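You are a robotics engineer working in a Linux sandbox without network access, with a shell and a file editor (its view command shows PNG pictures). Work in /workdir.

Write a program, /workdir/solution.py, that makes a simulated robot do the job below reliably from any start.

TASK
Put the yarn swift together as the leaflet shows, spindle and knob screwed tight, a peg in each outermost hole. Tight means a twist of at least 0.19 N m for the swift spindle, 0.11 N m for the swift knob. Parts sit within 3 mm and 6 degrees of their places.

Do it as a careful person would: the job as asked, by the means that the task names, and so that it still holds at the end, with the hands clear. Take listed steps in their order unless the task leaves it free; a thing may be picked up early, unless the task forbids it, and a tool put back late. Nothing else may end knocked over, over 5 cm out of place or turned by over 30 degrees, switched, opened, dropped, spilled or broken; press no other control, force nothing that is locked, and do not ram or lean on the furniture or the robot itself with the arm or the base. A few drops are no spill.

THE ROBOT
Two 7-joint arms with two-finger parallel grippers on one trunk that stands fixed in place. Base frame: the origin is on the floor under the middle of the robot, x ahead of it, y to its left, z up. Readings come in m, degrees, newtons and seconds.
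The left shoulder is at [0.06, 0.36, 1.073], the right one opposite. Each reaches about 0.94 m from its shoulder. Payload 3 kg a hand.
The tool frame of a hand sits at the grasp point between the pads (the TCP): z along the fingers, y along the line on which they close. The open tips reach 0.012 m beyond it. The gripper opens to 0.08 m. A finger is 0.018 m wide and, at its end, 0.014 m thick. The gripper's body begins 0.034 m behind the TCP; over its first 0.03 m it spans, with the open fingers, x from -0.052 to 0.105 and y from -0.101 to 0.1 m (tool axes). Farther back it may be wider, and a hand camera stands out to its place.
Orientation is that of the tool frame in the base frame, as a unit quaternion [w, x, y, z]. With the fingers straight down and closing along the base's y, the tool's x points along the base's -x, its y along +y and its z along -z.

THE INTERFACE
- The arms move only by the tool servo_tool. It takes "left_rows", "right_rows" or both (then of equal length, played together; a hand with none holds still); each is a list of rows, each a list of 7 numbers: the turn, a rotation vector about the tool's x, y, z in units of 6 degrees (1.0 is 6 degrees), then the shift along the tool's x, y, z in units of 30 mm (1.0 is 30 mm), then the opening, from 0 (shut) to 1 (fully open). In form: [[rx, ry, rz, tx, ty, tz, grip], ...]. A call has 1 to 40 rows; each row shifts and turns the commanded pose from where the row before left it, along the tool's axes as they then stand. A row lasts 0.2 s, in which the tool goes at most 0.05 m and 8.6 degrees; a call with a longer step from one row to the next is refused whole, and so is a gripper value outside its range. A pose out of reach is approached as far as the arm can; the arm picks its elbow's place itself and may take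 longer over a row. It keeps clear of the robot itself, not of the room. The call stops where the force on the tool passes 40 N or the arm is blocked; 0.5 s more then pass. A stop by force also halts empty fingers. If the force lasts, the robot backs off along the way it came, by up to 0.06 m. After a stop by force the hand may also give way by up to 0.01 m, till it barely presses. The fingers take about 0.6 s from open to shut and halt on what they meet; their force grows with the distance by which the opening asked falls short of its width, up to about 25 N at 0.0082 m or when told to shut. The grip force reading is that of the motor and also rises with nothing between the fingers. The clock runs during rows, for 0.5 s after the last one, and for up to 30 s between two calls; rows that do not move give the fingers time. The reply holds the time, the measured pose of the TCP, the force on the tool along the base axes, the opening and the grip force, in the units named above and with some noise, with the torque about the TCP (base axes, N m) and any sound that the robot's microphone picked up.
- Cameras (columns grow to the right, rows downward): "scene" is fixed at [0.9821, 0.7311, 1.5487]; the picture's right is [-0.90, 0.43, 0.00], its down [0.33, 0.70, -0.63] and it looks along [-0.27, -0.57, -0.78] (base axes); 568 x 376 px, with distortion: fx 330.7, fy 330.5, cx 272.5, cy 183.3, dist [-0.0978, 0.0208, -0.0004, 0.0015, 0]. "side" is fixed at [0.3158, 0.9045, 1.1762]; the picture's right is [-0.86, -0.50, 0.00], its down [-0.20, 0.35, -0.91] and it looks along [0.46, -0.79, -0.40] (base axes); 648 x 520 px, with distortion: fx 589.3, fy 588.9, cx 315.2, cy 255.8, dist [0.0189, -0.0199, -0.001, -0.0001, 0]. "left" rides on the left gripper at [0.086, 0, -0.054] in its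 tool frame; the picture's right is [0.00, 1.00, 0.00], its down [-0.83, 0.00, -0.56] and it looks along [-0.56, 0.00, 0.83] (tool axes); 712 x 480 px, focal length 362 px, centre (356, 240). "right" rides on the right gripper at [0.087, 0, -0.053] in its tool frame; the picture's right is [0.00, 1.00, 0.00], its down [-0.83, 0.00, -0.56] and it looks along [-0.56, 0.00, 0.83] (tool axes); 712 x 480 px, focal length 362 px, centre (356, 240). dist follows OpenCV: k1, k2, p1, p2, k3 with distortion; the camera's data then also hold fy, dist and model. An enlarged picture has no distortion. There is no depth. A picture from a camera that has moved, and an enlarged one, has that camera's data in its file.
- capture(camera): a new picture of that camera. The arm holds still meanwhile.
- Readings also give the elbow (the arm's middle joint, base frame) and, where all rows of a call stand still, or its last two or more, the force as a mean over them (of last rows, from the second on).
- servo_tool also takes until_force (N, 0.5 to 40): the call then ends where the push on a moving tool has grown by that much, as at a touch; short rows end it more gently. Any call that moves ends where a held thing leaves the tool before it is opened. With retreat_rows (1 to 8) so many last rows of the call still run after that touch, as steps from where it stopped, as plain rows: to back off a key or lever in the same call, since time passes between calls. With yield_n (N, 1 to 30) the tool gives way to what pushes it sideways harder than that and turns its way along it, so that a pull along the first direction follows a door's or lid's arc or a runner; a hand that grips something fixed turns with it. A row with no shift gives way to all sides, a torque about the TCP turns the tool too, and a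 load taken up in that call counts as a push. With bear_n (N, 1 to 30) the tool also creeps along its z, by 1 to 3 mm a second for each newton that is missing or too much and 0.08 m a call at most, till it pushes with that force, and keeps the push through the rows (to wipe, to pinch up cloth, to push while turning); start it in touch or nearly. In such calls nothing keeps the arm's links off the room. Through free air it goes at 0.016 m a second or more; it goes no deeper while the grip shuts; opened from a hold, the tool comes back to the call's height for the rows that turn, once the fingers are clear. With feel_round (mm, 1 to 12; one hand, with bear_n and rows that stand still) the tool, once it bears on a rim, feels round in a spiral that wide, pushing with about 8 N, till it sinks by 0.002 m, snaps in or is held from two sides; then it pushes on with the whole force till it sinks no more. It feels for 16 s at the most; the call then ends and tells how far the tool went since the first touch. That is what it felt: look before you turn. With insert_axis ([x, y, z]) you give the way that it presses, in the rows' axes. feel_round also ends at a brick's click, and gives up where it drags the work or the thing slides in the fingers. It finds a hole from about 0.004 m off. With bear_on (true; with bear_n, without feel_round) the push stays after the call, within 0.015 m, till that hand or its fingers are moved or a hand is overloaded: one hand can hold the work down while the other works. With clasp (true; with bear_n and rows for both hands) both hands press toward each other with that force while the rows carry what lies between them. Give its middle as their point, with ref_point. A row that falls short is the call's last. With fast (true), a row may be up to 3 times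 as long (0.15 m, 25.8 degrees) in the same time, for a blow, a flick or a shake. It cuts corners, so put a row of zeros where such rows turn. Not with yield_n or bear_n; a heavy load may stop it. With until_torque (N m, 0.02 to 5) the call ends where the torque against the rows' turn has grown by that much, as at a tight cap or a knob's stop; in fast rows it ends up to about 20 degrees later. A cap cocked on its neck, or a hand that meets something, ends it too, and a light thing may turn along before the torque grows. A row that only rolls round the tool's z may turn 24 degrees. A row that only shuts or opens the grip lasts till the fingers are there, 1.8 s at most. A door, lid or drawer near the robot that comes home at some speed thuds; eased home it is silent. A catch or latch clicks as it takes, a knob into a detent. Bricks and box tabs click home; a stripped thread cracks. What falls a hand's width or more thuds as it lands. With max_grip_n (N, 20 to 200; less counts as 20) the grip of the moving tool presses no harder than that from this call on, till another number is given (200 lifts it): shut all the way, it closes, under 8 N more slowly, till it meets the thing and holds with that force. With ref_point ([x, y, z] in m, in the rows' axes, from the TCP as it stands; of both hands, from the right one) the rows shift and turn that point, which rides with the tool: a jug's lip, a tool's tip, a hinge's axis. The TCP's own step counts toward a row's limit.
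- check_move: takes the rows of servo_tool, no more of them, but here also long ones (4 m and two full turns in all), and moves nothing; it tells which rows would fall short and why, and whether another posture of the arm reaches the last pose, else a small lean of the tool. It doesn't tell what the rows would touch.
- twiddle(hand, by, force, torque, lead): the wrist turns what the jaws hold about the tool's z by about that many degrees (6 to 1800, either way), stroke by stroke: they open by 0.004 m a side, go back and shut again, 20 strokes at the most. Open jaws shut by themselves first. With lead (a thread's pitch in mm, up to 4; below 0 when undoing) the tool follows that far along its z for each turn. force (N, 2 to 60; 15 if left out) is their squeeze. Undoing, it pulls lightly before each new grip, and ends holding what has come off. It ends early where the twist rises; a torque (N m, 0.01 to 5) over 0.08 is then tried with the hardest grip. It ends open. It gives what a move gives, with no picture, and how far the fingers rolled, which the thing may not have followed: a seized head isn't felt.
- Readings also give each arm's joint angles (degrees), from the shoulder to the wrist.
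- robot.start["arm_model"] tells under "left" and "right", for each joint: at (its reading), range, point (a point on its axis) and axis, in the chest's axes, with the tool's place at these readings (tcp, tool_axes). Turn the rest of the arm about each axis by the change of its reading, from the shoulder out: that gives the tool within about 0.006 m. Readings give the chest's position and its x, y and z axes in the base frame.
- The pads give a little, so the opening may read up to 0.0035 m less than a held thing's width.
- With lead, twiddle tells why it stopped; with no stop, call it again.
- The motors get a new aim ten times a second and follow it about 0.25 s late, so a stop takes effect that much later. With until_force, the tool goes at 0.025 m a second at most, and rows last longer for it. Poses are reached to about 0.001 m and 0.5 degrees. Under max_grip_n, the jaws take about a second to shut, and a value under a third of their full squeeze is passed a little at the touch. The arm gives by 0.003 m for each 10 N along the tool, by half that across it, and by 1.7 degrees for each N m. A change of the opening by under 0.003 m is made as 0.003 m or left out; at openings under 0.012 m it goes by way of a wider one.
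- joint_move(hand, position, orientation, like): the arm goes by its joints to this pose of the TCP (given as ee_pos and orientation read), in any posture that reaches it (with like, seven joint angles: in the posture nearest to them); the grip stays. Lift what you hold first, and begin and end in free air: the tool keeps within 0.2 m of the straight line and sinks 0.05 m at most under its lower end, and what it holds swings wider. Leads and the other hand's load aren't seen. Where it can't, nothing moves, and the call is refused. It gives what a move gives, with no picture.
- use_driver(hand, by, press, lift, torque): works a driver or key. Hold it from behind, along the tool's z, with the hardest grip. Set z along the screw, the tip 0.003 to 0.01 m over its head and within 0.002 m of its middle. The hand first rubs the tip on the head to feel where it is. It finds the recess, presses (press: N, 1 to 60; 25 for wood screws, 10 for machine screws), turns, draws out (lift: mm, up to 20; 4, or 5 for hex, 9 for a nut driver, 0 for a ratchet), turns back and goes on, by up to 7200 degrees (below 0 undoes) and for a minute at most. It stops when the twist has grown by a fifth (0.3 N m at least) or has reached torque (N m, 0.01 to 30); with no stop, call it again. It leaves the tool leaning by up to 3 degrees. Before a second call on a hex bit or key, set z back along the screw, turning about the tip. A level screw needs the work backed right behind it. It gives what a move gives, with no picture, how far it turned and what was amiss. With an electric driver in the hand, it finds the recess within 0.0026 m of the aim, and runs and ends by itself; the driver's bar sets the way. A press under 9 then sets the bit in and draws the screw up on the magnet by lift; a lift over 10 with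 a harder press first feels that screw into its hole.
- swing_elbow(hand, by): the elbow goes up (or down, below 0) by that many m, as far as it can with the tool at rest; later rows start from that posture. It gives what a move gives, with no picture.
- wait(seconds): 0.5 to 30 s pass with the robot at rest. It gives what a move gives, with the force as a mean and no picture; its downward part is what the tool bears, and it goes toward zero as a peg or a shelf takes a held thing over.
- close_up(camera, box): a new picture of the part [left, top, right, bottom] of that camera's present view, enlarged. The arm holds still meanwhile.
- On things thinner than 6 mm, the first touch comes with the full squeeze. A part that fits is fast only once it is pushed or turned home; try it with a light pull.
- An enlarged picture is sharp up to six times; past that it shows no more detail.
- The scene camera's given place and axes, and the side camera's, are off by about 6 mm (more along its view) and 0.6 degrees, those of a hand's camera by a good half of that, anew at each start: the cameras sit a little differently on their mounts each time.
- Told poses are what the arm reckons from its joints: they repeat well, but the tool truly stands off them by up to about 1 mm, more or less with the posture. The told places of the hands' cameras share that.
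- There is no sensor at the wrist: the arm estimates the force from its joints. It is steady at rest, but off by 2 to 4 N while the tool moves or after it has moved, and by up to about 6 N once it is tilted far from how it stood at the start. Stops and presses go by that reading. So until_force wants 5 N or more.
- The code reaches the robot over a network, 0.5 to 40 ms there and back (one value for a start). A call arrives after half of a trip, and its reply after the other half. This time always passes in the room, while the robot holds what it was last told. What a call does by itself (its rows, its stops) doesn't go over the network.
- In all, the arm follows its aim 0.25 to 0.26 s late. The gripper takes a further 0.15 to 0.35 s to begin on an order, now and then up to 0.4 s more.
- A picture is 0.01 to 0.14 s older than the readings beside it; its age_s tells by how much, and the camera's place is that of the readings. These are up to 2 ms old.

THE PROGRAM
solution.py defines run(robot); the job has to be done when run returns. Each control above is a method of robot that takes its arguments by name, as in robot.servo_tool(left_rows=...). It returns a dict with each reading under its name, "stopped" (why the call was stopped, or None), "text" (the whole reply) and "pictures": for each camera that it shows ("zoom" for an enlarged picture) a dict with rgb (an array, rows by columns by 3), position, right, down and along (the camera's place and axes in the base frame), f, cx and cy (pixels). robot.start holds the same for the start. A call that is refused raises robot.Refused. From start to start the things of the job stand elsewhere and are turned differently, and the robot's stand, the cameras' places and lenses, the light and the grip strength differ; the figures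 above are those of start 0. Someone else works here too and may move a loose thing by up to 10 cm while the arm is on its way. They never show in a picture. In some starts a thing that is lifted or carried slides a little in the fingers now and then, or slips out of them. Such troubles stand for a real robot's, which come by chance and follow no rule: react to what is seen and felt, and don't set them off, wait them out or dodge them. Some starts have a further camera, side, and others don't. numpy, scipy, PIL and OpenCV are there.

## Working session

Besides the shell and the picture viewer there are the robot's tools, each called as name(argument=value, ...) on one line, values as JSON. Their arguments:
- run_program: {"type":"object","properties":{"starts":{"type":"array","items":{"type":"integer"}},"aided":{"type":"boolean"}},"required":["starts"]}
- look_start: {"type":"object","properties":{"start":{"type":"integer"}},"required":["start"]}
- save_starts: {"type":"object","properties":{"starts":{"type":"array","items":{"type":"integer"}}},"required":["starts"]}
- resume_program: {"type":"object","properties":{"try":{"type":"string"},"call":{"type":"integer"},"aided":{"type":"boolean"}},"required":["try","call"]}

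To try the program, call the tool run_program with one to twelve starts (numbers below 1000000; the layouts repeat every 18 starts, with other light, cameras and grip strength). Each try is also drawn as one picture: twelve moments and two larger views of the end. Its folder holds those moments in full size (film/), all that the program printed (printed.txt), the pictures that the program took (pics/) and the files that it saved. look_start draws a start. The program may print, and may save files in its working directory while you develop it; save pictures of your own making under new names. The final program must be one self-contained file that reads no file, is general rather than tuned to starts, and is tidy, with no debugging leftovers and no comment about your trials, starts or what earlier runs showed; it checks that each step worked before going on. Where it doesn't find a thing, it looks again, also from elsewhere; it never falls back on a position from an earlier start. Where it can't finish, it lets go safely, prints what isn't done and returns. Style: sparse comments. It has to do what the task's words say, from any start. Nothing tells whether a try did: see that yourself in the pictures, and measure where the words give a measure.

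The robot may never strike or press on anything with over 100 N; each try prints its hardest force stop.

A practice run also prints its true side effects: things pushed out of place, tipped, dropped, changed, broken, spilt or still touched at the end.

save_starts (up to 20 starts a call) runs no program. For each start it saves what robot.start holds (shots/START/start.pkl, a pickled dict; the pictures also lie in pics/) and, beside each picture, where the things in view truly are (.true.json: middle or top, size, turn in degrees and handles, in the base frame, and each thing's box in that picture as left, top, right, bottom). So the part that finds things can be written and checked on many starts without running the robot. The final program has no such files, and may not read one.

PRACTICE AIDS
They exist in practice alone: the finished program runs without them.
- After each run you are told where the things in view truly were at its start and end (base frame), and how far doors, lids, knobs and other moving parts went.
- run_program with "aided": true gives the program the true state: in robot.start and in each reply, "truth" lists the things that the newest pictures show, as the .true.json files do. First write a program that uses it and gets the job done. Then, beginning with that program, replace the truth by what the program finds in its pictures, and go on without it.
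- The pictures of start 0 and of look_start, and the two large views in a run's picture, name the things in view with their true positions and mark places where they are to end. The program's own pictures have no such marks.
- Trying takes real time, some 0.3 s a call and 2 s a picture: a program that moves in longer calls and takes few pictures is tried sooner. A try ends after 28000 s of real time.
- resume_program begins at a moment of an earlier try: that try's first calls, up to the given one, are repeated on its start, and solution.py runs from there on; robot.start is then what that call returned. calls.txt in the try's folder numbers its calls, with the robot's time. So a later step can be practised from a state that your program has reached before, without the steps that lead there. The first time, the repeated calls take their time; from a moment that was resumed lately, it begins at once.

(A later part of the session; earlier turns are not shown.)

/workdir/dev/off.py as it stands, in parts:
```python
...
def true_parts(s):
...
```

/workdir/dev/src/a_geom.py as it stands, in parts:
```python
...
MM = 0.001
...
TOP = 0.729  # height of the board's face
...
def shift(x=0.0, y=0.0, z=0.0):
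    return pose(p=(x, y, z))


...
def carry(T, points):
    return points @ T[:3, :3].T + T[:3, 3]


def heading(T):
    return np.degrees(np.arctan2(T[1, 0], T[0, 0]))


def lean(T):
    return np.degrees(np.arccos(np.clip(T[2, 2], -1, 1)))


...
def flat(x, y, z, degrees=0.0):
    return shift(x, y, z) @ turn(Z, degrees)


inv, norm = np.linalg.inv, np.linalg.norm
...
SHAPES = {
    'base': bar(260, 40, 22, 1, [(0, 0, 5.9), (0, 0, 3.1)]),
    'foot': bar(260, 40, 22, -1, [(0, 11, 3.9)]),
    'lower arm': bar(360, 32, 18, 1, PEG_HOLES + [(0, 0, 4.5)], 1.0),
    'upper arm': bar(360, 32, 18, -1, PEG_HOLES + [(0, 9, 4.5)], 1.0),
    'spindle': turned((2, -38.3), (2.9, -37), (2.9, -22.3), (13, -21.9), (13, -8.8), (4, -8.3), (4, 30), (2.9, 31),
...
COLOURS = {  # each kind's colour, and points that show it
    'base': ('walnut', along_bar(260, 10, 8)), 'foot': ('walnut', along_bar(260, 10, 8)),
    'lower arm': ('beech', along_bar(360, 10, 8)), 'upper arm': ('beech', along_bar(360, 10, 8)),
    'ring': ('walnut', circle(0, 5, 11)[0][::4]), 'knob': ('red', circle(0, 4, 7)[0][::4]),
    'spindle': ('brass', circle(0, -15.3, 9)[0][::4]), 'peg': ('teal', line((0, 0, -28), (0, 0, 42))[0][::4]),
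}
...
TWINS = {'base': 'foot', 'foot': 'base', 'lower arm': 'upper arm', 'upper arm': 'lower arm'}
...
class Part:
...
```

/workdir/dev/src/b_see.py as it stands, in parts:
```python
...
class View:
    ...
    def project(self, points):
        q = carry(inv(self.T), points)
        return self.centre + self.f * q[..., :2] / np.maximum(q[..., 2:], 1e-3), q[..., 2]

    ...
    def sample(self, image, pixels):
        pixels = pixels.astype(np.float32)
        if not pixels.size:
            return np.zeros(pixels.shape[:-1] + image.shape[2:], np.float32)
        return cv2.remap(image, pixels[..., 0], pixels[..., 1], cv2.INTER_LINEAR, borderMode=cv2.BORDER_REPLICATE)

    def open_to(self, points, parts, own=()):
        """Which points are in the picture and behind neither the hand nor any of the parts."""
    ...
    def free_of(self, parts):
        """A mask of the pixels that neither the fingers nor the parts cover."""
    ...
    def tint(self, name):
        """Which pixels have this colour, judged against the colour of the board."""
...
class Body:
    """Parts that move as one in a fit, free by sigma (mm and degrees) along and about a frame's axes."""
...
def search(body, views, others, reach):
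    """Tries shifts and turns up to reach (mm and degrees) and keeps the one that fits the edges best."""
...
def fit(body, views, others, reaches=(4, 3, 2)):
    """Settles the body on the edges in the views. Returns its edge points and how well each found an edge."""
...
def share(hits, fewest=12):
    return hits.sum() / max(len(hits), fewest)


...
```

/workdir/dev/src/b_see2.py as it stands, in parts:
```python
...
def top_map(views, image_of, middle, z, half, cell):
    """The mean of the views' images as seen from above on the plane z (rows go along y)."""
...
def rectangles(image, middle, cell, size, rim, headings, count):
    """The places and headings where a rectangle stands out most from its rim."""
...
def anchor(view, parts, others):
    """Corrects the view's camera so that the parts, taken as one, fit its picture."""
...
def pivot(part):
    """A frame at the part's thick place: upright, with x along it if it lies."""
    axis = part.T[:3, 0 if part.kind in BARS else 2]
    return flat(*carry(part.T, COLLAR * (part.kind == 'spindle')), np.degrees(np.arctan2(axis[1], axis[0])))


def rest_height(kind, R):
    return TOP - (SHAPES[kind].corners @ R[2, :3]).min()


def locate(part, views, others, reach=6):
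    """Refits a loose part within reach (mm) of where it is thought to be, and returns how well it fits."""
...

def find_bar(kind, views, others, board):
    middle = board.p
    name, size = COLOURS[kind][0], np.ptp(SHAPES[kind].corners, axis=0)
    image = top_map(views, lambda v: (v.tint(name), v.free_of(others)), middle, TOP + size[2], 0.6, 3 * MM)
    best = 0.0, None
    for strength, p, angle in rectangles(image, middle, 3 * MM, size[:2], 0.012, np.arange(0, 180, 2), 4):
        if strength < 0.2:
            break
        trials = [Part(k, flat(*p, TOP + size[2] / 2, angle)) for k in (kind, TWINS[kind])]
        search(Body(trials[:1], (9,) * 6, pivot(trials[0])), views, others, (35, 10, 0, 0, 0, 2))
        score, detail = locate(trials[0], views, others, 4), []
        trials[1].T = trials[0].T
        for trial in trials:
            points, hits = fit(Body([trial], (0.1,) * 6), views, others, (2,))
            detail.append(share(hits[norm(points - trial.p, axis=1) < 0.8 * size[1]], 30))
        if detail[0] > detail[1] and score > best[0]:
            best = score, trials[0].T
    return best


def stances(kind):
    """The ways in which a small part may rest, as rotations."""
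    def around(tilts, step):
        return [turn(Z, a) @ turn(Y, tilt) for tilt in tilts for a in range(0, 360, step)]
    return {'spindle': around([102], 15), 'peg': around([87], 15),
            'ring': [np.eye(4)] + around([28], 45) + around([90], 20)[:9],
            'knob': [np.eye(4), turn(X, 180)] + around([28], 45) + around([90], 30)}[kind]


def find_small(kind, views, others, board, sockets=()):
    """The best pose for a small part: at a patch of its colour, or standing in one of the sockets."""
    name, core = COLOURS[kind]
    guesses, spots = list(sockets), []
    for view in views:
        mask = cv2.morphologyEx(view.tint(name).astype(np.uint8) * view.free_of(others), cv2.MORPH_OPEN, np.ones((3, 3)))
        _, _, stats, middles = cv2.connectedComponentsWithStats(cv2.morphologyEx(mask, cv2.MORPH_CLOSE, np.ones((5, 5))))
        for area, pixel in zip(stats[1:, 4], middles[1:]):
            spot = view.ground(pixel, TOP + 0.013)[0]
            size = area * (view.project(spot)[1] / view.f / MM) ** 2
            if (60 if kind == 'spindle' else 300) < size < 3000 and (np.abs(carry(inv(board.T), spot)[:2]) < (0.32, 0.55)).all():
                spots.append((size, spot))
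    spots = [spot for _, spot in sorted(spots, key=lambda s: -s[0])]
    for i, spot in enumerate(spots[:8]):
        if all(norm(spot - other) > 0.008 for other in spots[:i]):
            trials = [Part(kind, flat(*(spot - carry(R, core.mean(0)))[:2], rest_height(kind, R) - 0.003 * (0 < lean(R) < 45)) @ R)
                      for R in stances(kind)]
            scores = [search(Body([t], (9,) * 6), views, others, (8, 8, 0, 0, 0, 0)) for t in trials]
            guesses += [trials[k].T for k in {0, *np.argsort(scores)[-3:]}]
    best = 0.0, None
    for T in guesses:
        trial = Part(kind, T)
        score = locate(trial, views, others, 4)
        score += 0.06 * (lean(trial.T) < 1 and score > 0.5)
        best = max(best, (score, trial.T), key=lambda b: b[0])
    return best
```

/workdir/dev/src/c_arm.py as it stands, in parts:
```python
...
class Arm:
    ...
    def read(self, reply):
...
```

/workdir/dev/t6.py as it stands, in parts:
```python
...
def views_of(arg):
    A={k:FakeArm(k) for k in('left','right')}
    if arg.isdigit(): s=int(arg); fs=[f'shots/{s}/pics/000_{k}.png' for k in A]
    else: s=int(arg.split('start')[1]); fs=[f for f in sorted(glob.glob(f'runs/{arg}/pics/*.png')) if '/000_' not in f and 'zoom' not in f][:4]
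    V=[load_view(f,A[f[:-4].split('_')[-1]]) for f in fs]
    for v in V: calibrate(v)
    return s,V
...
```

View /workdir/view/s.png

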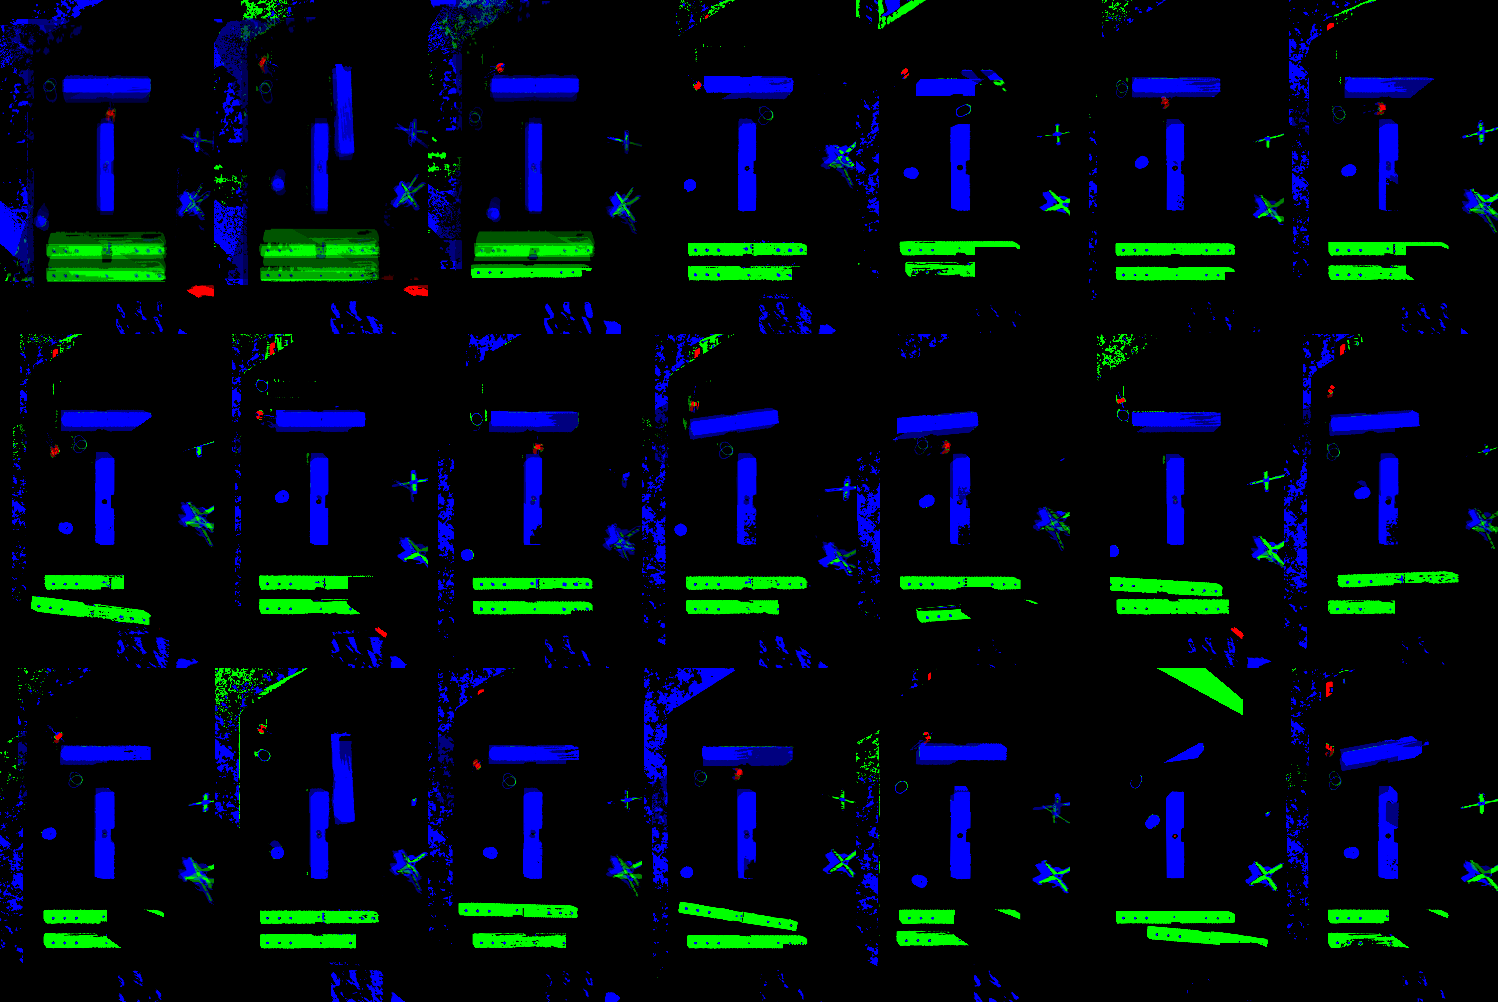

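```bash
cd /workdir; python3 - <<'E'
s=open('dev/src/b_see2.py').read()
a=s.index('def find_small')
s=s[:a]+'''def find_small(kind, views, others, board, sockets=()):
    """The best pose for a small part: at a patch of its colour, or standing in one of the sockets."""
    name, core = COLOURS[kind]
    guesses, side = list(sockets), {'spindle': 0.018, 'peg': 0.014}.get(kind, 0.03)
    image = top_map(views, lambda v: (v.tint(name), v.free_of(others)), board.p, TOP + 0.012, 0.54, 2 * MM)
    patches = rectangles(image, board.p, 2 * MM, (side, side), 0.02, [0], 4)
    for strength, spot, _ in patches:
        if strength > max(0.12, 0.5 * patches[0][0]):
            trials = [Part(kind, flat(*(spot - carry(R, core.mean(0))[:2]), rest_height(kind, R) - 0.004 * (0 < lean(R) < 45)) @ R)
                      for R in stances(kind)]
            reach = (30 if kind == 'peg' else 8, 8, 0, 0, 0, 0)
            scores = [search(Body([t], (9,) * 6, pivot(t)), views, others, reach) for t in trials]
            guesses += [trials[k].T for k in {0, *np.argsort(scores)[-3:]}]
    best = 0.0, None
    for T in guesses:
        trial = Part(kind, T)
        score = locate(trial, views, others, 4)
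        score += 0.06 * (lean(trial.T) < 1 and score > 0.5)
        best = max(best, (score, trial.T), key=lambda b: b[0])
    return best
'''
open('dev/src/b_see2.py','w').write(s)
E
python3 dev/t6.py 023_start6 023_start12 023_start15 0 1 2 3 4 5 6 > /tmp/a & python3 dev/t6.py 7 8 9 10 11 12 13 14 15 16 17 | sed 's/ | peg [01].[0-9]* [012] / /g'; wait; sed 's/ | peg [01].[0-9]* [012] / /g' /tmp/a
```

```text
7 board [ 2.939 -0.303] 0.2 0.62 0.76 0.77 | bas 0.71 633!!! | foo 0.97 1 | low 0.95 1 | upp 0.62 70!!! | peg 1.05 1 | peg 1.04 1 | kno 0.97 1 | spi 0.82 1 | rin 0.98 5 L-4!!! 10s
8 board [ 0.724 -0.332] 0.1 0.79 0.80 0.90 | bas 0.35 600!!! | foo 0.95 0 | low 0.88 1 | upper arm NONE | peg 1.01 1 | peg 0.79 1 | kno 0.97 1 | spi 0.80 1 | rin 1.04 0 8s
9 board [ 2.227 -1.035] 0.0 0.85 0.91 0.76 | bas 0.96 1 | foo 0.96 0 | low 0.88 1 | upp 0.86 1 | peg 1.02 1 | peg 1.04 1 | kno 0.95 0 | spi 0.91 1 | rin 0.94 1 11s
10 board [-0.065  0.834] 0.2 0.65 0.76 0.75 | bas 0.57 17!!! | foo 0.98 1 | low 0.91 1 | upp 0.51 157!!! | peg 1.05 1 | peg 1.03 1 | kno 0.95 2 | spi 0.80 1 | rin 1.04 2 9s
11 board [-1.824  1.609] 0.1 0.68 0.81 0.75 | bas 0.95 1 | foo 0.95 0 | low 0.92 1 | upp 0.50 120!!! | peg 1.03 0 | peg 1.03 0 | kno 0.97 0 | spi 0.82 0 | rin 1.02 0 9s
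12 board [-0.689  0.301] -0.1 0.83 0.94 0.72 | bas 0.93 1 | foo 0.60 9!!! | low 0.87 0 | upp 0.64 35!!! | peg 0.96 2 | peg 0.86 2 | kno 0.89 1 | spi 0.73 2 | rin 1.01 1 9s
13 board [ 0.908 -1.001] 0.0 0.75 0.74 0.82 | bas 0.54 17!!! | foo 0.96 1 | low 0.91 1 | upp 0.59 70!!! | peg 1.03 1 | peg 1.04 1 | kno 0.97 1 | spi 0.83 1 | rin 1.04 1 8s
14 board [ 1.484 -0.685] -0.0 0.71 0.69 0.77 | bas 0.56 666!!! | foo 0.94 0 | low 0.85 0 | upp 0.90 0 | peg 1.05 1 | peg 1.03 1 | kno 0.98 1 | spi 0.83 1 | rin 0.99 0 8s
15 board [1.342 1.443] 0.1 0.56 0.74 0.75 | bas 0.65 737!!! | foo 0.96 0 | low 0.92 1 | upp 0.51 127!!! | peg 1.03 0 | peg 1.02 0 | kno 0.96 1 | spi 0.64 1 | rin 1.01 1 8s
16 board [-0.705 -1.389] 0.2 0.85 0.88 0.98 | bas 0.29 146!!! | foo 0.52 257!!! | low 0.85 0 | upp 0.87 0 | peg NONE | peg NONE | peg NONE | peg NONE | kno 0.93 2 | spindle NONE | rin 1.02 1 5s
17 board [ 1.391 -0.42 ] 0.0 0.67 0.79 0.65 | bas 0.52 19!!! | foo 0.52 8!!! | low 0.91 1 | upp 0.37 123!!! | peg 1.03 1 | peg 1.00 2 | kno 0.97 1 | spi 0.82 0 | rin 1.04 1 10s
6 board [0.433 0.081] -0.1 0.64 0.83 0.95 0.90 0.75 | bas 0.93 1 | foo 0.91 0 | low 0.90 2 | upp 0.80 2 | peg 1.01 1 | peg 0.98 1 | kno 0.91 1 | spi 0.59 633!!! | rin 0.87 1 18s
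12 board [-0.578  0.117] -0.1 0.83 0.94 0.93 0.82 0.75 | bas 0.90 1 | foo 0.91 0 | low 0.79 1 | upp 0.76 1 | peg 1.02 1 | peg 1.00 1 | kno 0.90 0 | spi 0.66 829 L-5!!! | rin 0.91 1 19s
15 board [0.468 1.997] 0.0 0.66 0.95 0.94 0.88 0.79 | bas 0.95 1 | foo 0.92 0 | low 0.89 1 | upp 0.90 1 | peg 1.04 1 | peg 1.02 1 | kno 0.94 1 | spi 0.77 1 | rin 1.02 1 16s
0 board [ 0.633 -1.584] -0.1 0.80 0.97 0.80 | bas 0.96 1 | foo 0.96 0 | low 0.91 1 | upp 0.66 35!!! | peg 1.04 2 | peg 0.93 1 | kno 1.01 1 | spi 0.81 1 | rin 1.01 0 8s
1 board [-3.338  1.241] -0.1 0.62 0.69 0.89 | bas 0.44 554!!! | foo 0.53 77!!! | low 0.87 1 | upp 0.16 178!!! | peg 1.03 1 | peg 1.01 1 | kno 0.95 1 | spi 0.83 1 | rin 1.01 1 8s
2 board [ 0.945 -0.698] -0.0 0.85 0.82 0.92 | bas 0.96 1 | foo 0.95 0 | low 0.92 1 | upp 0.92 1 | peg 1.00 1 | peg 1.03 0 | kno 0.93 1 | spi 0.82 1 | rin 1.03 0 9s
3 board [-1.554 -1.717] 0.1 0.56 0.74 0.74 | bas 0.53 7!!! | foo 0.95 1 | low 0.92 1 | upp 0.56 92!!! | peg 1.02 1 | peg 1.03 1 | kno 0.97 1 | spi 0.86 1 | rin 1.04 0 10s
4 board [ 0.348 -0.373] 0.0 0.70 0.65 0.69 | bas 0.44 624!!! | foo 0.96 0 | lower arm NONE | upp 0.89 1 | peg 1.05 1 | peg 1.04 1 | kno 0.97 1 | spi 0.75 0 | rin 1.04 1 9s
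5 board [0.702 0.108] 0.0 0.65 0.72 0.68 | bas 0.58 725!!! | foo 0.96 0 | low 0.90 1 | upp 0.64 35!!! | peg 1.05 1 | peg 1.02 1 | kno 0.87 0 | spi 0.56 748!!! | rin 1.03 0 7s
6 board [ 2.4   -0.815] -0.2 0.68 0.69 0.88 | bas 0.95 1 | foo 0.95 0 | low 0.94 1 | upp 0.95 1 | peg 1.01 2 | peg 0.82 2 | kno 0.88 1 | spi 0.78 2 L4 | rin 0.96 4!!! 8s
```

```bash
cd /workdir; cat > dev/t7.py <<'E'
__name__='x'; exec(open('/workdir/dev/t6.py').read())
for arg in sys.argv[1:]:
    s,V=views_of(arg)
    true=true_parts(s); board=[p for p in true if p.kind=='board'][0]; rack=Part('rack',board.T@shift(y=-0.33))
    for v in V:
        anchor(v,[board,rack],[])
        P=carry(board.T,np.random.uniform(-1,1,(900,3))*[0.19,0.36,0]); P=P[v.open_to(P,[])]
        if len(P): v.arm.white=np.median(v.sample(v.rgb,v.project(P)[0][None])[0],0); v.tint('red')
    kind='base'; others=[rack]; views=V; middle=board.p
    name, size = COLOURS[kind][0], np.ptp(SHAPES[kind].corners, axis=0)
    image = top_map(views, lambda v: (v.tint(name), v.free_of(others)), middle, TOP + size[2], 0.6, 3 * MM)
    for strength, p, angle in rectangles(image, middle, 3 * MM, size[:2], 0.012, np.arange(0, 180, 2), 4):
        trials = [Part(k, flat(*p, TOP + size[2] / 2, angle)) for k in (kind, TWINS[kind])]
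        search(Body(trials[:1], (9,) * 6, pivot(trials[0])), views, others, (35, 10, 0, 0, 0, 2)); p1=trials[0].p.copy(); h1=heading(trials[0].T)
        score, detail = locate(trials[0], views, others, 4), []
        trials[1].T = trials[0].T
        for trial in trials:
            points, hits = fit(Body([trial], (0.1,) * 6), views, others, (2,))
            detail.append(share(hits[norm(points - trial.p, axis=1) < 0.8 * size[1]], 30))
        print(s,'%.2f'%strength,p,angle,p1[:2],round(h1,1),trials[0].p,round(heading(trials[0].T),1),'%.2f'%score,np.array(detail))
E
python3 dev/t7.py 14 13 7
```

```text
14 0.81 [1.307 0.501] 90 [1.317 0.517] 92.0 [1.318 0.516 0.74 ] 92.8 0.50 [0.439 0.207]
14 0.63 [0.737 0.168] 90 [0.739 0.168] 90.0 [0.738 0.169 0.74 ] 90.0 0.51 [0.559 0.475]
14 0.55 [ 0.611 -0.283] 148 [ 0.627 -0.293] 148.0 [ 0.629 -0.295  0.74 ] 147.7 0.71 [0.684 0.799]
14 0.54 [ 0.743 -0.078] 0 [ 0.754 -0.076] 0.0 [ 0.755 -0.077  0.74 ] -0.0 0.78 [0.408 0.906]
13 0.79 [ 1.275 -0.317] 82 [ 1.278 -0.295] 82.0 [ 1.277 -0.297  0.74 ] 83.7 0.38 [0.338 0.22 ]
13 0.71 [ 0.752 -0.078] 0 [ 0.754 -0.076] 0.0 [ 0.755 -0.077  0.74 ] -0.1 0.79 [0.392 0.932]
13 0.65 [0.74  0.168] 90 [0.738 0.168] 90.0 [0.738 0.169 0.74 ] 90.1 0.54 [0.508 0.375]
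13 0.49 [ 0.724 -0.374] 154 [ 0.75  -0.385] 155.0 [ 0.75  -0.384  0.74 ] 155.7 0.63 [0.676 0.735]
7 0.73 [ 1.32  -0.097] 86 [ 1.324 -0.111] 88.0 [ 1.323 -0.111  0.74 ] 88.9 0.70 [0.615 0.578]
7 0.71 [ 0.71  -0.068] 172 [ 0.714 -0.067] 172.0 [ 0.713 -0.068  0.74 ] 171.9 0.80 [0.396 0.96 ]
7 0.67 [ 1.289 -0.322] 84 [ 1.28  -0.306] 86.0 [ 1.276 -0.307  0.74 ] 90.0 0.48 [0.267 0.415]
7 0.64 [0.737 0.168] 90 [0.737 0.168] 91.0 [0.739 0.169 0.74 ] 91.4 0.54 [0.508 0.342]
```

```bash
cd /workdir; python3 - <<'E'
s=open('dev/src/b_see2.py').read()
a=s.index('def find_bar'); b=s.index('def stances')
s=s[:a]+'''def overhang(board, points):
    return norm(np.maximum(np.abs(carry(inv(board.T), points)[..., :2]) - (0.195, 0.37), 0), axis=-1)


def patches(kind, views, others, board, size, headings, count):
    """Places on and round the board where the kind's colour fills a rectangle of this size."""
    ticks = np.arange(-0.55, 0.55, 2.5 * MM)
    near = overhang(board, board.p + np.stack(np.broadcast_arrays(ticks, ticks[:, None], 0), -1))
    image = top_map(views, lambda v: (v.tint(COLOURS[kind][0]), v.free_of(others)), board.p, TOP + 0.013, 0.55, 2.5 * MM)
    image *= np.clip(1 - near / 0.16, 0, 1)
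    return [(p, a) for strength, p, a in rectangles(image, board.p, 2.5 * MM, size, 0.015, headings, count) if strength > 0.12]


def find_bar(kind, views, others, board):
    size, best = np.ptp(SHAPES[kind].corners, axis=0), (0.0, None)
    for p, angle in patches(kind, views, others, board, size[:2], np.arange(0, 180, 2), 4):
        trials = [Part(k, flat(*p, TOP + size[2] / 2, angle)) for k in (kind, TWINS[kind])]
        search(Body(trials[:1], (9,) * 6, pivot(trials[0])), views, others, (45, 18, 0, 0, 0, 2))
        score, detail = locate(trials[0], views, others, 4) - 2 * overhang(board, trials[0].p), []
        trials[1].T = trials[0].T
        for trial in trials:
            points, hits = fit(Body([trial], (0.1,) * 6), views, others, (2,))
            detail.append(share(hits[norm(points - trial.p, axis=1) < 0.8 * size[1]], 30))
        if detail[0] > detail[1] and score > best[0]:
            best = score, trials[0].T
    return best


'''+s[b:]
a=s.index('    name, core = COLOURS[kind]\n    guesses, side'); b=s.index('    best = 0.0, None\n    for T in guesses')
s=s[:a]+'''    guesses, side = list(sockets), {'spindle': 0.018, 'peg': 0.014}.get(kind, 0.03)
    for spot, _ in patches(kind, views, others, board, (side, side), [0], 4):
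        trials = [Part(kind, flat(*(spot - carry(R, COLOURS[kind][1].mean(0))[:2]),
                                  rest_height(kind, R) - 0.004 * (0 < lean(R) < 45)) @ R) for R in stances(kind)]
        reach = (30 if kind == 'peg' else 9, 9, 0, 0, 0, 0)
        scores = [search(Body([t], (9,) * 6, pivot(t)), views, others, reach) for t in trials]
        guesses += [trials[k].T for k in {0, *np.argsort(scores)[-3:]}]
'''+s[b:]
s=s.replace("""        score = locate(trial, views, others, 4)
        score += 0.06""","""        score = locate(trial, views, others, 4) - 2 * overhang(board, trial.p)
        score += 0.06""")
open('dev/src/b_see2.py','w').write(s)
E
python3 dev/t6.py 023_start6 023_start12 023_start15 0 1 2 3 4 5 6 > /tmp/a & python3 dev/t6.py 7 8 9 10 11 12 13 14 15 16 17 | sed -E 's/\| peg [01].[0-9]* [012] //g; s/board.*\] [-0-9. ]*//'; wait; sed -E 's/\| peg [01].[0-9]* [012] //g; s/board.*\] [-0-9. ]*//' /tmp/a
```

```text
7 | bas 0.97 1 | foo 0.97 1 | low 0.94 1 | upp 0.71 35!!! | kno 0.97 1 | spi 0.84 1 | rin 0.96 5 L-3!!! 14s
8 | bas 0.96 1 | foo 0.95 0 | low 0.88 1 | upp 0.40 119!!! | kno 0.97 1 | spi 0.80 1 | rin 1.04 0 10s
9 | bas 0.96 1 | foo 0.96 0 | low 0.88 1 | upp 0.86 1 | kno 0.95 0 | spi 0.91 1 | rin 0.95 1 12s
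10 | bas 0.96 1 | foo 0.98 1 | low 0.91 1 | upp 0.51 126!!! | kno 0.99 2 | spi 0.81 1 | rin 1.04 2 10s
11 | bas 0.96 1 | foo 0.95 0 | low 0.92 1 | upp 0.90 1 | kno 0.97 0 | spi 0.84 1 | rin 1.02 0 8s
12 | bas 0.93 1 | foo 0.60 9!!! | low 0.87 0 | upp 0.64 35!!! | kno 0.91 1 | spi 0.77 2 | rin 1.01 1 9s
13 | bas 0.97 1 | foo 0.96 1 | low 0.91 1 | upp 0.68 35!!! | kno 0.96 1 | spi 0.82 2 | rin 1.04 1 9s
14 | bas 0.96 1 | foo 0.94 0 | low 0.85 0 | upp 0.89 0 | kno 0.98 1 | spi 0.84 1 | rin 0.99 0 9s
15 | bas 0.97 1 | foo 0.96 0 | low 0.92 1 | upp 0.63 6!!! | kno 0.96 1 | spi 0.65 1 | rin 1.01 1 8s
16 | bas 0.96 0 | foo 0.26 51!!! | low 0.86 0 | upp 0.87 0 | peg NONE | peg NONE | peg NONE | peg NONE | kno 0.93 2 | spindle NONE | rin 1.02 1 6s
17 | bas 0.97 1 | foo 0.93 1 | low 0.91 1 | upp 0.53 92!!! | kno 0.98 1 | spi 0.81 0 | rin 1.04 1 10s
6 | bas 0.93 1 | foo 0.92 0 | low 0.91 2 | upp 0.79 2 | kno 0.91 1 | spi 0.82 0 | rin 0.85 1 22s
12 | bas 0.90 1 | foo 0.91 0 | low 0.79 1 | upp 0.76 1 | kno 0.89 0 | spi 0.75 1 | rin 0.91 1 20s
15 | bas 0.95 1 | foo 0.92 0 | low 0.89 1 | upp 0.91 1 | kno 0.95 1 | spi 0.81 1 | rin 1.02 1 17s
0 | bas 0.96 1 | foo 0.96 0 | low 0.91 1 | upp 0.90 1 | kno 1.01 1 | spi 0.80 1 | rin 1.01 0 9s
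1 | bas 0.96 1 | foo 0.52 5!!! | low 0.88 1 | upp 0.53 7!!! | kno 0.96 0 | spi 0.79 1 | rin 1.01 1 10s
2 | bas 0.96 1 | foo 0.95 0 | low 0.92 1 | upp 0.92 1 | kno 0.93 1 | spi 0.82 1 | rin 1.03 0 11s
3 | bas 0.96 1 | foo 0.96 1 | low 0.93 1 | upp 0.65 5!!! | kno 0.97 1 | spi 0.86 1 | rin 1.04 0 10s
4 | bas 0.97 1 | foo 0.96 0 | low 0.88 1 | upp 0.89 1 | kno 0.97 1 | spi 0.77 1 | rin 1.04 1 10s
5 | bas 0.96 1 | foo 0.97 0 | low 0.90 1 | upp 0.64 35!!! | kno 0.86 0 | spi 0.75 1 | rin 1.03 0 8s
6 | bas 0.95 1 | foo 0.95 0 | low 0.94 1 | upp 0.94 1 | kno 0.87 1 | spi 0.79 0 | rin 0.95 4!!! 8s
```

```bash
cd /workdir; for r in 008 010 012 014 017 018; do echo "=== $r"; sed -n '/^def run/,$p' runs/${r}_start0/solution.py | head -48 | cut -c1-220; done
```

```text
=== 008
def run(robot):
    robot.start=robot.wait(seconds=0.5)
    L, Rr = Arm(robot,'left'), Arm(robot,'right')
    L.go([0.745,0.168,0.78],DOWN,grip=0)
    L.go([0.745,0.168,0.75],DOWN,until_force=6,step=0.003)
    L.still(10,bear_n=28)
    side(robot,[0.755,0.168,0.75],0.07,['foot','base'])
    L.go([0.745,0.168,0.79],DOWN)
    L.go([0.70,0.168,0.79],DOWN,grip=0.8)
    L.go([0.70,0.168,0.746],DOWN); L.jaws(0)
    L.go([0.70,0.168,0.751],DOWN)
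    side(robot,[0.755,0.168,0.75],0.07,['foot','base'])
    L.go([0.70,0.168,0.746],DOWN,until_force=6); L.jaws(1)
    L.go([0.70,0.168,0.85],DOWN)
    L.go([0.55,0.42,0.98],rot(Z,30)@DOWN)
    side(robot,[0.55,0.42,1.04],0.09)
    L.go([0.55,0.42,0.98],rot(Z,120)@DOWN)
    side(robot,[0.55,0.42,1.04],0.09)
    L.go([0.55,0.42,0.98],rot(Z,-150+180+180)@rot(Z,-1)@DOWN) if 0 else None
    L.go([0.55,0.42,0.98],DOWN)
    Rr.go([0.62,-0.085,0.86], DOWN, rest=3); Rr.shot(); Rr.zoom([0.591,-0.085,0.74],0.045)
    side(robot,[0.59,-0.085,0.74],0.04,['spindle'])
    Rr.go([0.62,-0.085,0.86], DOWN, rest=30); Rr.go([0.62,-0.085,0.86], DOWN, rest=30); Rr.zoom([0.591,-0.085,0.74],0.045)
    side(robot,[0.59,-0.085,0.74],0.04,['spindle'])
=== 010
def run(robot):
    robot.start=robot.wait(seconds=0.5)
    L, Rr = Arm(robot,'left'), Arm(robot,'right')
    L.cp=np.array([0.754,0.168,0.815]); L.cR=DOWN
    N=['spindle','foot','base']
    L.go([0.754,0.168,0.780],DOWN,until_force=6,step=0.002)
    side(robot,[0.754,0.168,0.77],0.04,N)
    L.take(robot.twiddle(hand='left',by=720,force=15,torque=0.25,lead=1.0)); L.say('tw')
    side(robot,[0.754,0.168,0.77],0.04,N)
    L.take(robot.twiddle(hand='left',by=1800,force=15,torque=0.25,lead=1.0)); L.say('tw')
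    side(robot,[0.754,0.168,0.77],0.04,N)
    L.take(robot.twiddle(hand='left',by=720,force=25,torque=0.25,lead=1.0)); L.say('tw')
    side(robot,[0.754,0.168,0.77],0.04,N)
    print(L.q)
=== 012
def run(robot):
    robot.start=robot.wait(seconds=0.5)
    L, Rr = Arm(robot,'left'), Arm(robot,'right')
    N=['spindle','base']
    c=np.array([0.747,0.167,0.758])
    L.go([0.7485,0.1672,0.86],grip=0.6)
    R=rot(Z,-130)@rot(Y,38)@DOWN
    L.go([0.7485,0.1672,0.86],rot(Z,-100)@DOWN)
    g=c+[0,0,0.010]-R[:,2]*0.002
    L.go(g+[0,0,0.09],R); print(L.q)
    L.go(g-R[:,2]*0.04+[0,0,0.02],R)
    L.go(g,R,until_force=6); print(L.q)
    side(robot,c,0.05,N)
    L.jaws(0)
    side(robot,c,0.05,N)
    for i in range(6):
        r=orbit(L,c,-3,1); print(round(yaw(L.R),1),L.M[2],L.F,L.width,truth(r,N),extra(r))
    L.go(L.cp-[0,0,0.005])
    for i in range(16):
        r=orbit(L,c,-3,1); print(round(yaw(L.R),1),L.M[2],L.F,L.width,truth(r,N),extra(r))
    print(L.q)
    side(robot,c,0.05,N)
=== 014
def run(robot):
    robot.start=robot.wait(seconds=0.5)
    L, Rr = Arm(robot,'left'), Arm(robot,'right')
    L.say=lambda tag: print(tag[:40],(L.p*1000).round(1),L.F,L.width,extra(L.r)[:70]) if L.r['stopped'] or 'jaws' in tag or 'still' in tag else None
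    c=np.array([0.7462,0.1668,0.0]); psi=-17
    L.jaws(0.6); L.sync(); L.go(L.cp+[0,0,0.01]); L.go(L.cp-L.cR[:,2]*0.04+[0,0,0.04])
    L.go(c+[0,0,0.87],rot(Z,-90)@DOWN); L.go([0.578,0.221,0.85],DOWN,grip=0.8)
    L.go([0.578,0.221,0.747]); L.jaws(0); L.go([0.578,0.221,0.84]); L.go(c+[0,0,0.84]); L.go(c+[0,0,0.835],rest=2)
    L.shot(); side(robot,c+[0,0,0.8],0.05,['ring','spindle'])
    L.go(c+[0,0,0.775],until_force=6,step=0.003); side(robot,c+[0,0,0.8],0.05,['ring','spindle'])
    L.jaws(0.8); L.go(c+[0,0,0.86])
    # lower arm
    off=0.03
    L.go([0.755-off,0.418,0.86],grip=0.7); L.go([0.755-off,0.418,0.744]); L.jaws(0); L.go([0.755-off,0.418,0.84])
    Q=rot(Z,psi-90); g=c+Q@[-off,0,0]
    L.go(g+[0,0,0.84],Q@DOWN); L.go(g+[0,0,0.833],rest=2); L.shot()
    L.go(g+[0,0,0.79],until_force=6,step=0.003); side(robot,c+[0,0,0.8],0.05,['ring','spindle','lower'])
    L.jaws(0.7); L.go(g+[0,0,0.86]); side(robot,c+[0,0,0.8],0.1,['ring','spindle','lower'])
    off=0.035
    L.go([0.755-off,0.493,0.86],DOWN); L.go([0.755-off,0.493,0.744]); L.jaws(0); L.go([0.755-off,0.493,0.84])
    Q=rot(Z,psi); g=c+Q@[-off,0,0]
    L.go(g+[0,0,0.84],Q@DOWN); L.go(g+[0,0,0.833],rest=2); L.shot()
    L.go(g+[0,0,0.79],until_force=6,step=0.003); side(robot,c+[0,0,0.8],0.05,['ring','spindle','arm'])
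    L.jaws(0.7); L.go(g+[0,0,0.86]); side(robot,c+[0,0,0.8],0.1,['ring','spindle','arm'])
    L.shot(); L.zoom(c+[0,0,0.8],0.03)
=== 017
def run(robot):
    robot.start=robot.wait(seconds=0.5)
    L, Rr = Arm(robot,'left'), Arm(robot,'right')
    for A in (L,Rr):
        A.say=lambda tag,L=A: print(tag[:40],(L.p*1000).round(1),L.F,L.width,extra(L.r)[:90]) if L.r['stopped'] or 'jaws 0 ' in tag+' ' or 'still' in tag or 'tw' in tag else None
    def where(n,P=[0.75,0.15,0.75],half=0.3):
        r=robot.close_up(camera='scene',box=[150,90,420,350]); t=[t for t in r['truth'] if n in t['name']][0]; return np.array(t['centre']),t['yaw']
    def pick(A,g,R,up,grip=0.7):
        for k in range(3):
            A.go(g+[0,0,up],R,grip=grip); A.go(g,until_force=8); A.jaws(0); A.go(g+[0,0,up])
            if A.width>0.005: return
    c=np.array([0.7462,0.1670,0.0]); psi=-17
    L.grip=0.8; L.go([0.6,0.4,0.9])
    R=rot(Z,25)@rot(Y,-20)@DOWN
    Rr.go([0.7,0,0.9],R)
    pick(Rr,np.array([0.813,0.012,0.745]),R,0.04)
    Rr.go([0.60,0.03,0.785]); Rr.go([0.60,0.03,0.743],until_force=6); Rr.jaws(0.7); Rr.go([0.6,0.03,0.85]); Rr.go([0.5,-0.35,1.0],DOWN)
    for name,y,off,Q in (('lower',0.418,0.03,rot(Z,psi-90)),('upper',0.493,0.035,rot(Z,psi))):
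        pick(L,np.array([0.755-off,y,0.743]),DOWN,0.1)
        g=c+Q@[-off,0,0]
        L.go(g+[0,0,0.84],Q@DOWN); L.go(g+[0,0,0.833],rest=2)
        L.go(g+[0,0,0.79],until_force=6,step=0.003)
        if L.p[2]>0.803: L.still(bear_n=8,feel_round=2)
        L.jaws(0.7); L.go(g+[0,0,0.86])
    k,_=where('knob'); k[2]=0.744
    L.go(k+[0,0,0.12],DOWN)
    pick(L,k,DOWN,0.11)
    L.go(c+[0,0,0.854],rot(Z,90)@DOWN); L.go(c+[0,0,0.84],rest=2); L.shot()
    L.go(c+[0,0,0.81],until_force=6,step=0.002); side(robot,c+[0,0,0.81],0.03,['knob','arm'])
    def turn(deg,T):
        n=int(np.ceil(abs(deg)/15)); y0=yaw(L.R)
        r=L.servo([[0,0,deg/n/6,0,0,deg/n/360/30 if L.grip==0 else 0,L.grip]]*n,**({'until_torque':T} if T else {}))
        print('turn',deg,round(y0),round(yaw(L.R)),(L.p*1000).round(1),L.F,L.M[2],truth(r,['knob','base','upper']),extra(r)[:50])
        return r
    for i in range(9):
        y0=yaw(L.R); r=turn(270,0.15)
        if r['stopped']: break
        L.servo([[0,0,0,0,0,0,0.5]]); L.grip=0.5
        L.servo([[0,0,-270/12/6,0,0,0,0.5]]*12); L.servo([[0,0,0,0,0,0,0]]); L.grip=0
    side(robot,c+[0,0,0.81],0.03,['knob'])
=== 018
def run(robot):
    robot.start=robot.wait(seconds=0.5)
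    L, Rr = Arm(robot,'left'), Arm(robot,'right')
    c=np.array([0.7462,0.1662,0.0]); L.grip=0
    def turn(deg,T,step=15):
        n=int(np.ceil(abs(deg)/step)); y0=yaw(L.R)
        r=L.servo([[0,0,deg/n/6,0,0,deg/n/360/30 if L.grip==0 else 0,L.grip]]*n,**({'until_torque':T} if T else {}))
        print('turn',deg,T,round(y0),round(yaw(L.R)),(L.p*1000).round(1),L.F,L.M[2],L.width,truth(r,['knob','base','upper']),extra(r)[:75], r['t'])
        return r
    def rewind(deg):
        L.servo([[0,0,0,0,0,0,0.5]]); L.grip=0.5
        L.servo([[0,0,-deg/12/6,0,0,0,0.5]]*12); L.servo([[0,0,0,0,0,0,0]]); L.grip=0
    L.servo([[0,0,0,0,0,0,0.5]]); side(robot,c+[0,0,0.81],0.03,['knob']); L.servo([[0,0,0,0,0,0,0]])
    for i in range(11):
        y0=yaw(L.R); r=turn(250,0.2)
        d=(y0-yaw(L.R))%360
        rewind(d)
        if r['stopped'] and i>3: break
    side(robot,c+[0,0,0.81],0.03,['knob'])
```

```bash
cd /workdir; for r in 010 017; do echo "=== $r"; head -c 4200 runs/${r}_start0/printed.txt | cut -c1-260; done
```

```text
=== 010
L go err [-0.6  0.1  8. ] 0.3d [753.4 168.1 788. ] F [-1.1 -0.2  0.6] M [-0.05 -0.21  0.09] w 0.0078 24.8 t 93.1 stopped in row 17 (left hand): the force on the tool changed by as much as was asked; the commanded pose now lies on the row's line, as far along a
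   TRUE cross foot [0.754, 0.168, 0.74] 0.0 0
   TRUE swift spindle [0.754, 0.168, 0.778] -8.0 0
   TRUE swift base [0.754, 0.168, 0.74] -90.0 0
L tw [751.6 167.9 786.4] F [ 0.2 -0.6 -0.4] M [0.1  0.   0.02] w 0.0148 0.1 t 133.1 fingers rolled: 720.0 | strokes: 5
   TRUE cross foot [0.752, 0.168, 0.74] -2.0 0
   TRUE swift spindle [0.752, 0.168, 0.776] -7.0 0
   TRUE swift base [0.752, 0.168, 0.74] -93.0 0
L tw [750.  168.1 783.2] F [-0.7 -1.3  0.5] M [ 0.02 -0.14 -0.07] w 0.0148 0.1 t 193.1 fingers rolled: 950.0 | strokes: 6
   TRUE cross foot [0.751, 0.167, 0.74] -5.0 0
   TRUE swift spindle [0.751, 0.167, 0.773] 123.0 0
   TRUE swift base [0.751, 0.167, 0.74] -96.0 0
L tw [748.9 167.7 782.9] F [-0.8  0.4 -0.3] M [-0.03 -0.08 -0.13] w 0.0148 0.1 t 217.7 fingers rolled: 70.0 | strokes: 3 | stopped: it turns too hard, or the strokes slip, at about 0.16 N m
   TRUE cross foot [0.748, 0.167, 0.74] -7.0 0
   TRUE swift spindle [0.748, 0.167, 0.773] -14.0 0
   TRUE swift base [0.748, 0.167, 0.74] -98.0 0
[-3.0, 54.8, 23.6, 82.9, -26.0, 47.7, -118.9]
=== 017
jaws 0 [813.8  11.4 745. ] [1.1 0.5 1.4] 0.0291 
go err [ 0.3 -0.2  1.5] 0.1d [600.3  29.8 744.5] [ 1.2 -0.7  2. ] 0.0291 stopped in row 2 (right hand): the force on the tool changed by as much as was asked; the 
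jaws 0 [724.1 417.3 744.5] [-0.2 -0.1 -0.5] 0.0317 
go err [-0.9  0.1 14.6] 0.2d [754.1 195.8 804.6] [-0.1 -0.1  0.7] 0.0317 stopped in row 12 (left hand): the force on the tool changed by as much as was asked; the 
still {'bear_n': 8, 'feel_round': 2} [755.3 196.7 801.4] [2.2 5.5 5.6] 0.0317 the left tool went since the first touch: [0.001, 0.0008, -0.0029]
jaws 0 [720.6 492.9 742.9] [-0.7 -0.9  1.2] 0.0317 
go err [ 0.7 -0.  13.8] 0.2d [713.4 177.2 803.8] [ 1.2 -1.9  0. ] 0.0317 stopped in row 12 (left hand): the force on the tool changed by as much as was asked; the 
still {'bear_n': 8, 'feel_round': 2} [713.3 176.4 800.5] [-3.2  2.5  5.4] 0.0317 the left tool went since the first touch: [-0.0003, -0.0009, -0.0026]
jaws 0 [600.5  29.9 745. ] [-1.   0.3 -0.9] 0.0286 
go err [-0.2  0.3 17. ] 0.6d [746.  167.3 827. ] [ 1.  -2.   0.5] 0.0283 stopped in row 9 (left hand): the force on the tool changed by as much as was asked; the c
   TRUE lower arm [0.747, 0.167, 0.794] -104.0 0
   TRUE upper arm [0.747, 0.167, 0.794] -15.0 0
   TRUE swift knob [0.746, 0.167, 0.822] 69.0 5
turn 270 90 -180 [745.4 166.3 826.1] [-2.7 -0.8 -2.5] -0.05 arm [0.746, 0.165, 0.794] -16.0 t0 knob [0.746, 0.166, 0.821] 160.0 t0 base [0.746, 0.166, 0.74] -107.0 t0 
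turn 270 90 80 [746.4 166.5 826.6] [-1.5  0.1 -0.2] 0.02 arm [0.747, 0.165, 0.794] -16.0 t0 knob [0.746, 0.166, 0.821] 150.0 t0 base [0.746, 0.166, 0.74] -107.0 t0 stopped in row 2 (left hand): the torque grew by t
   TRUE swift knob [0.746, 0.166, 0.821] 150.0 0
```

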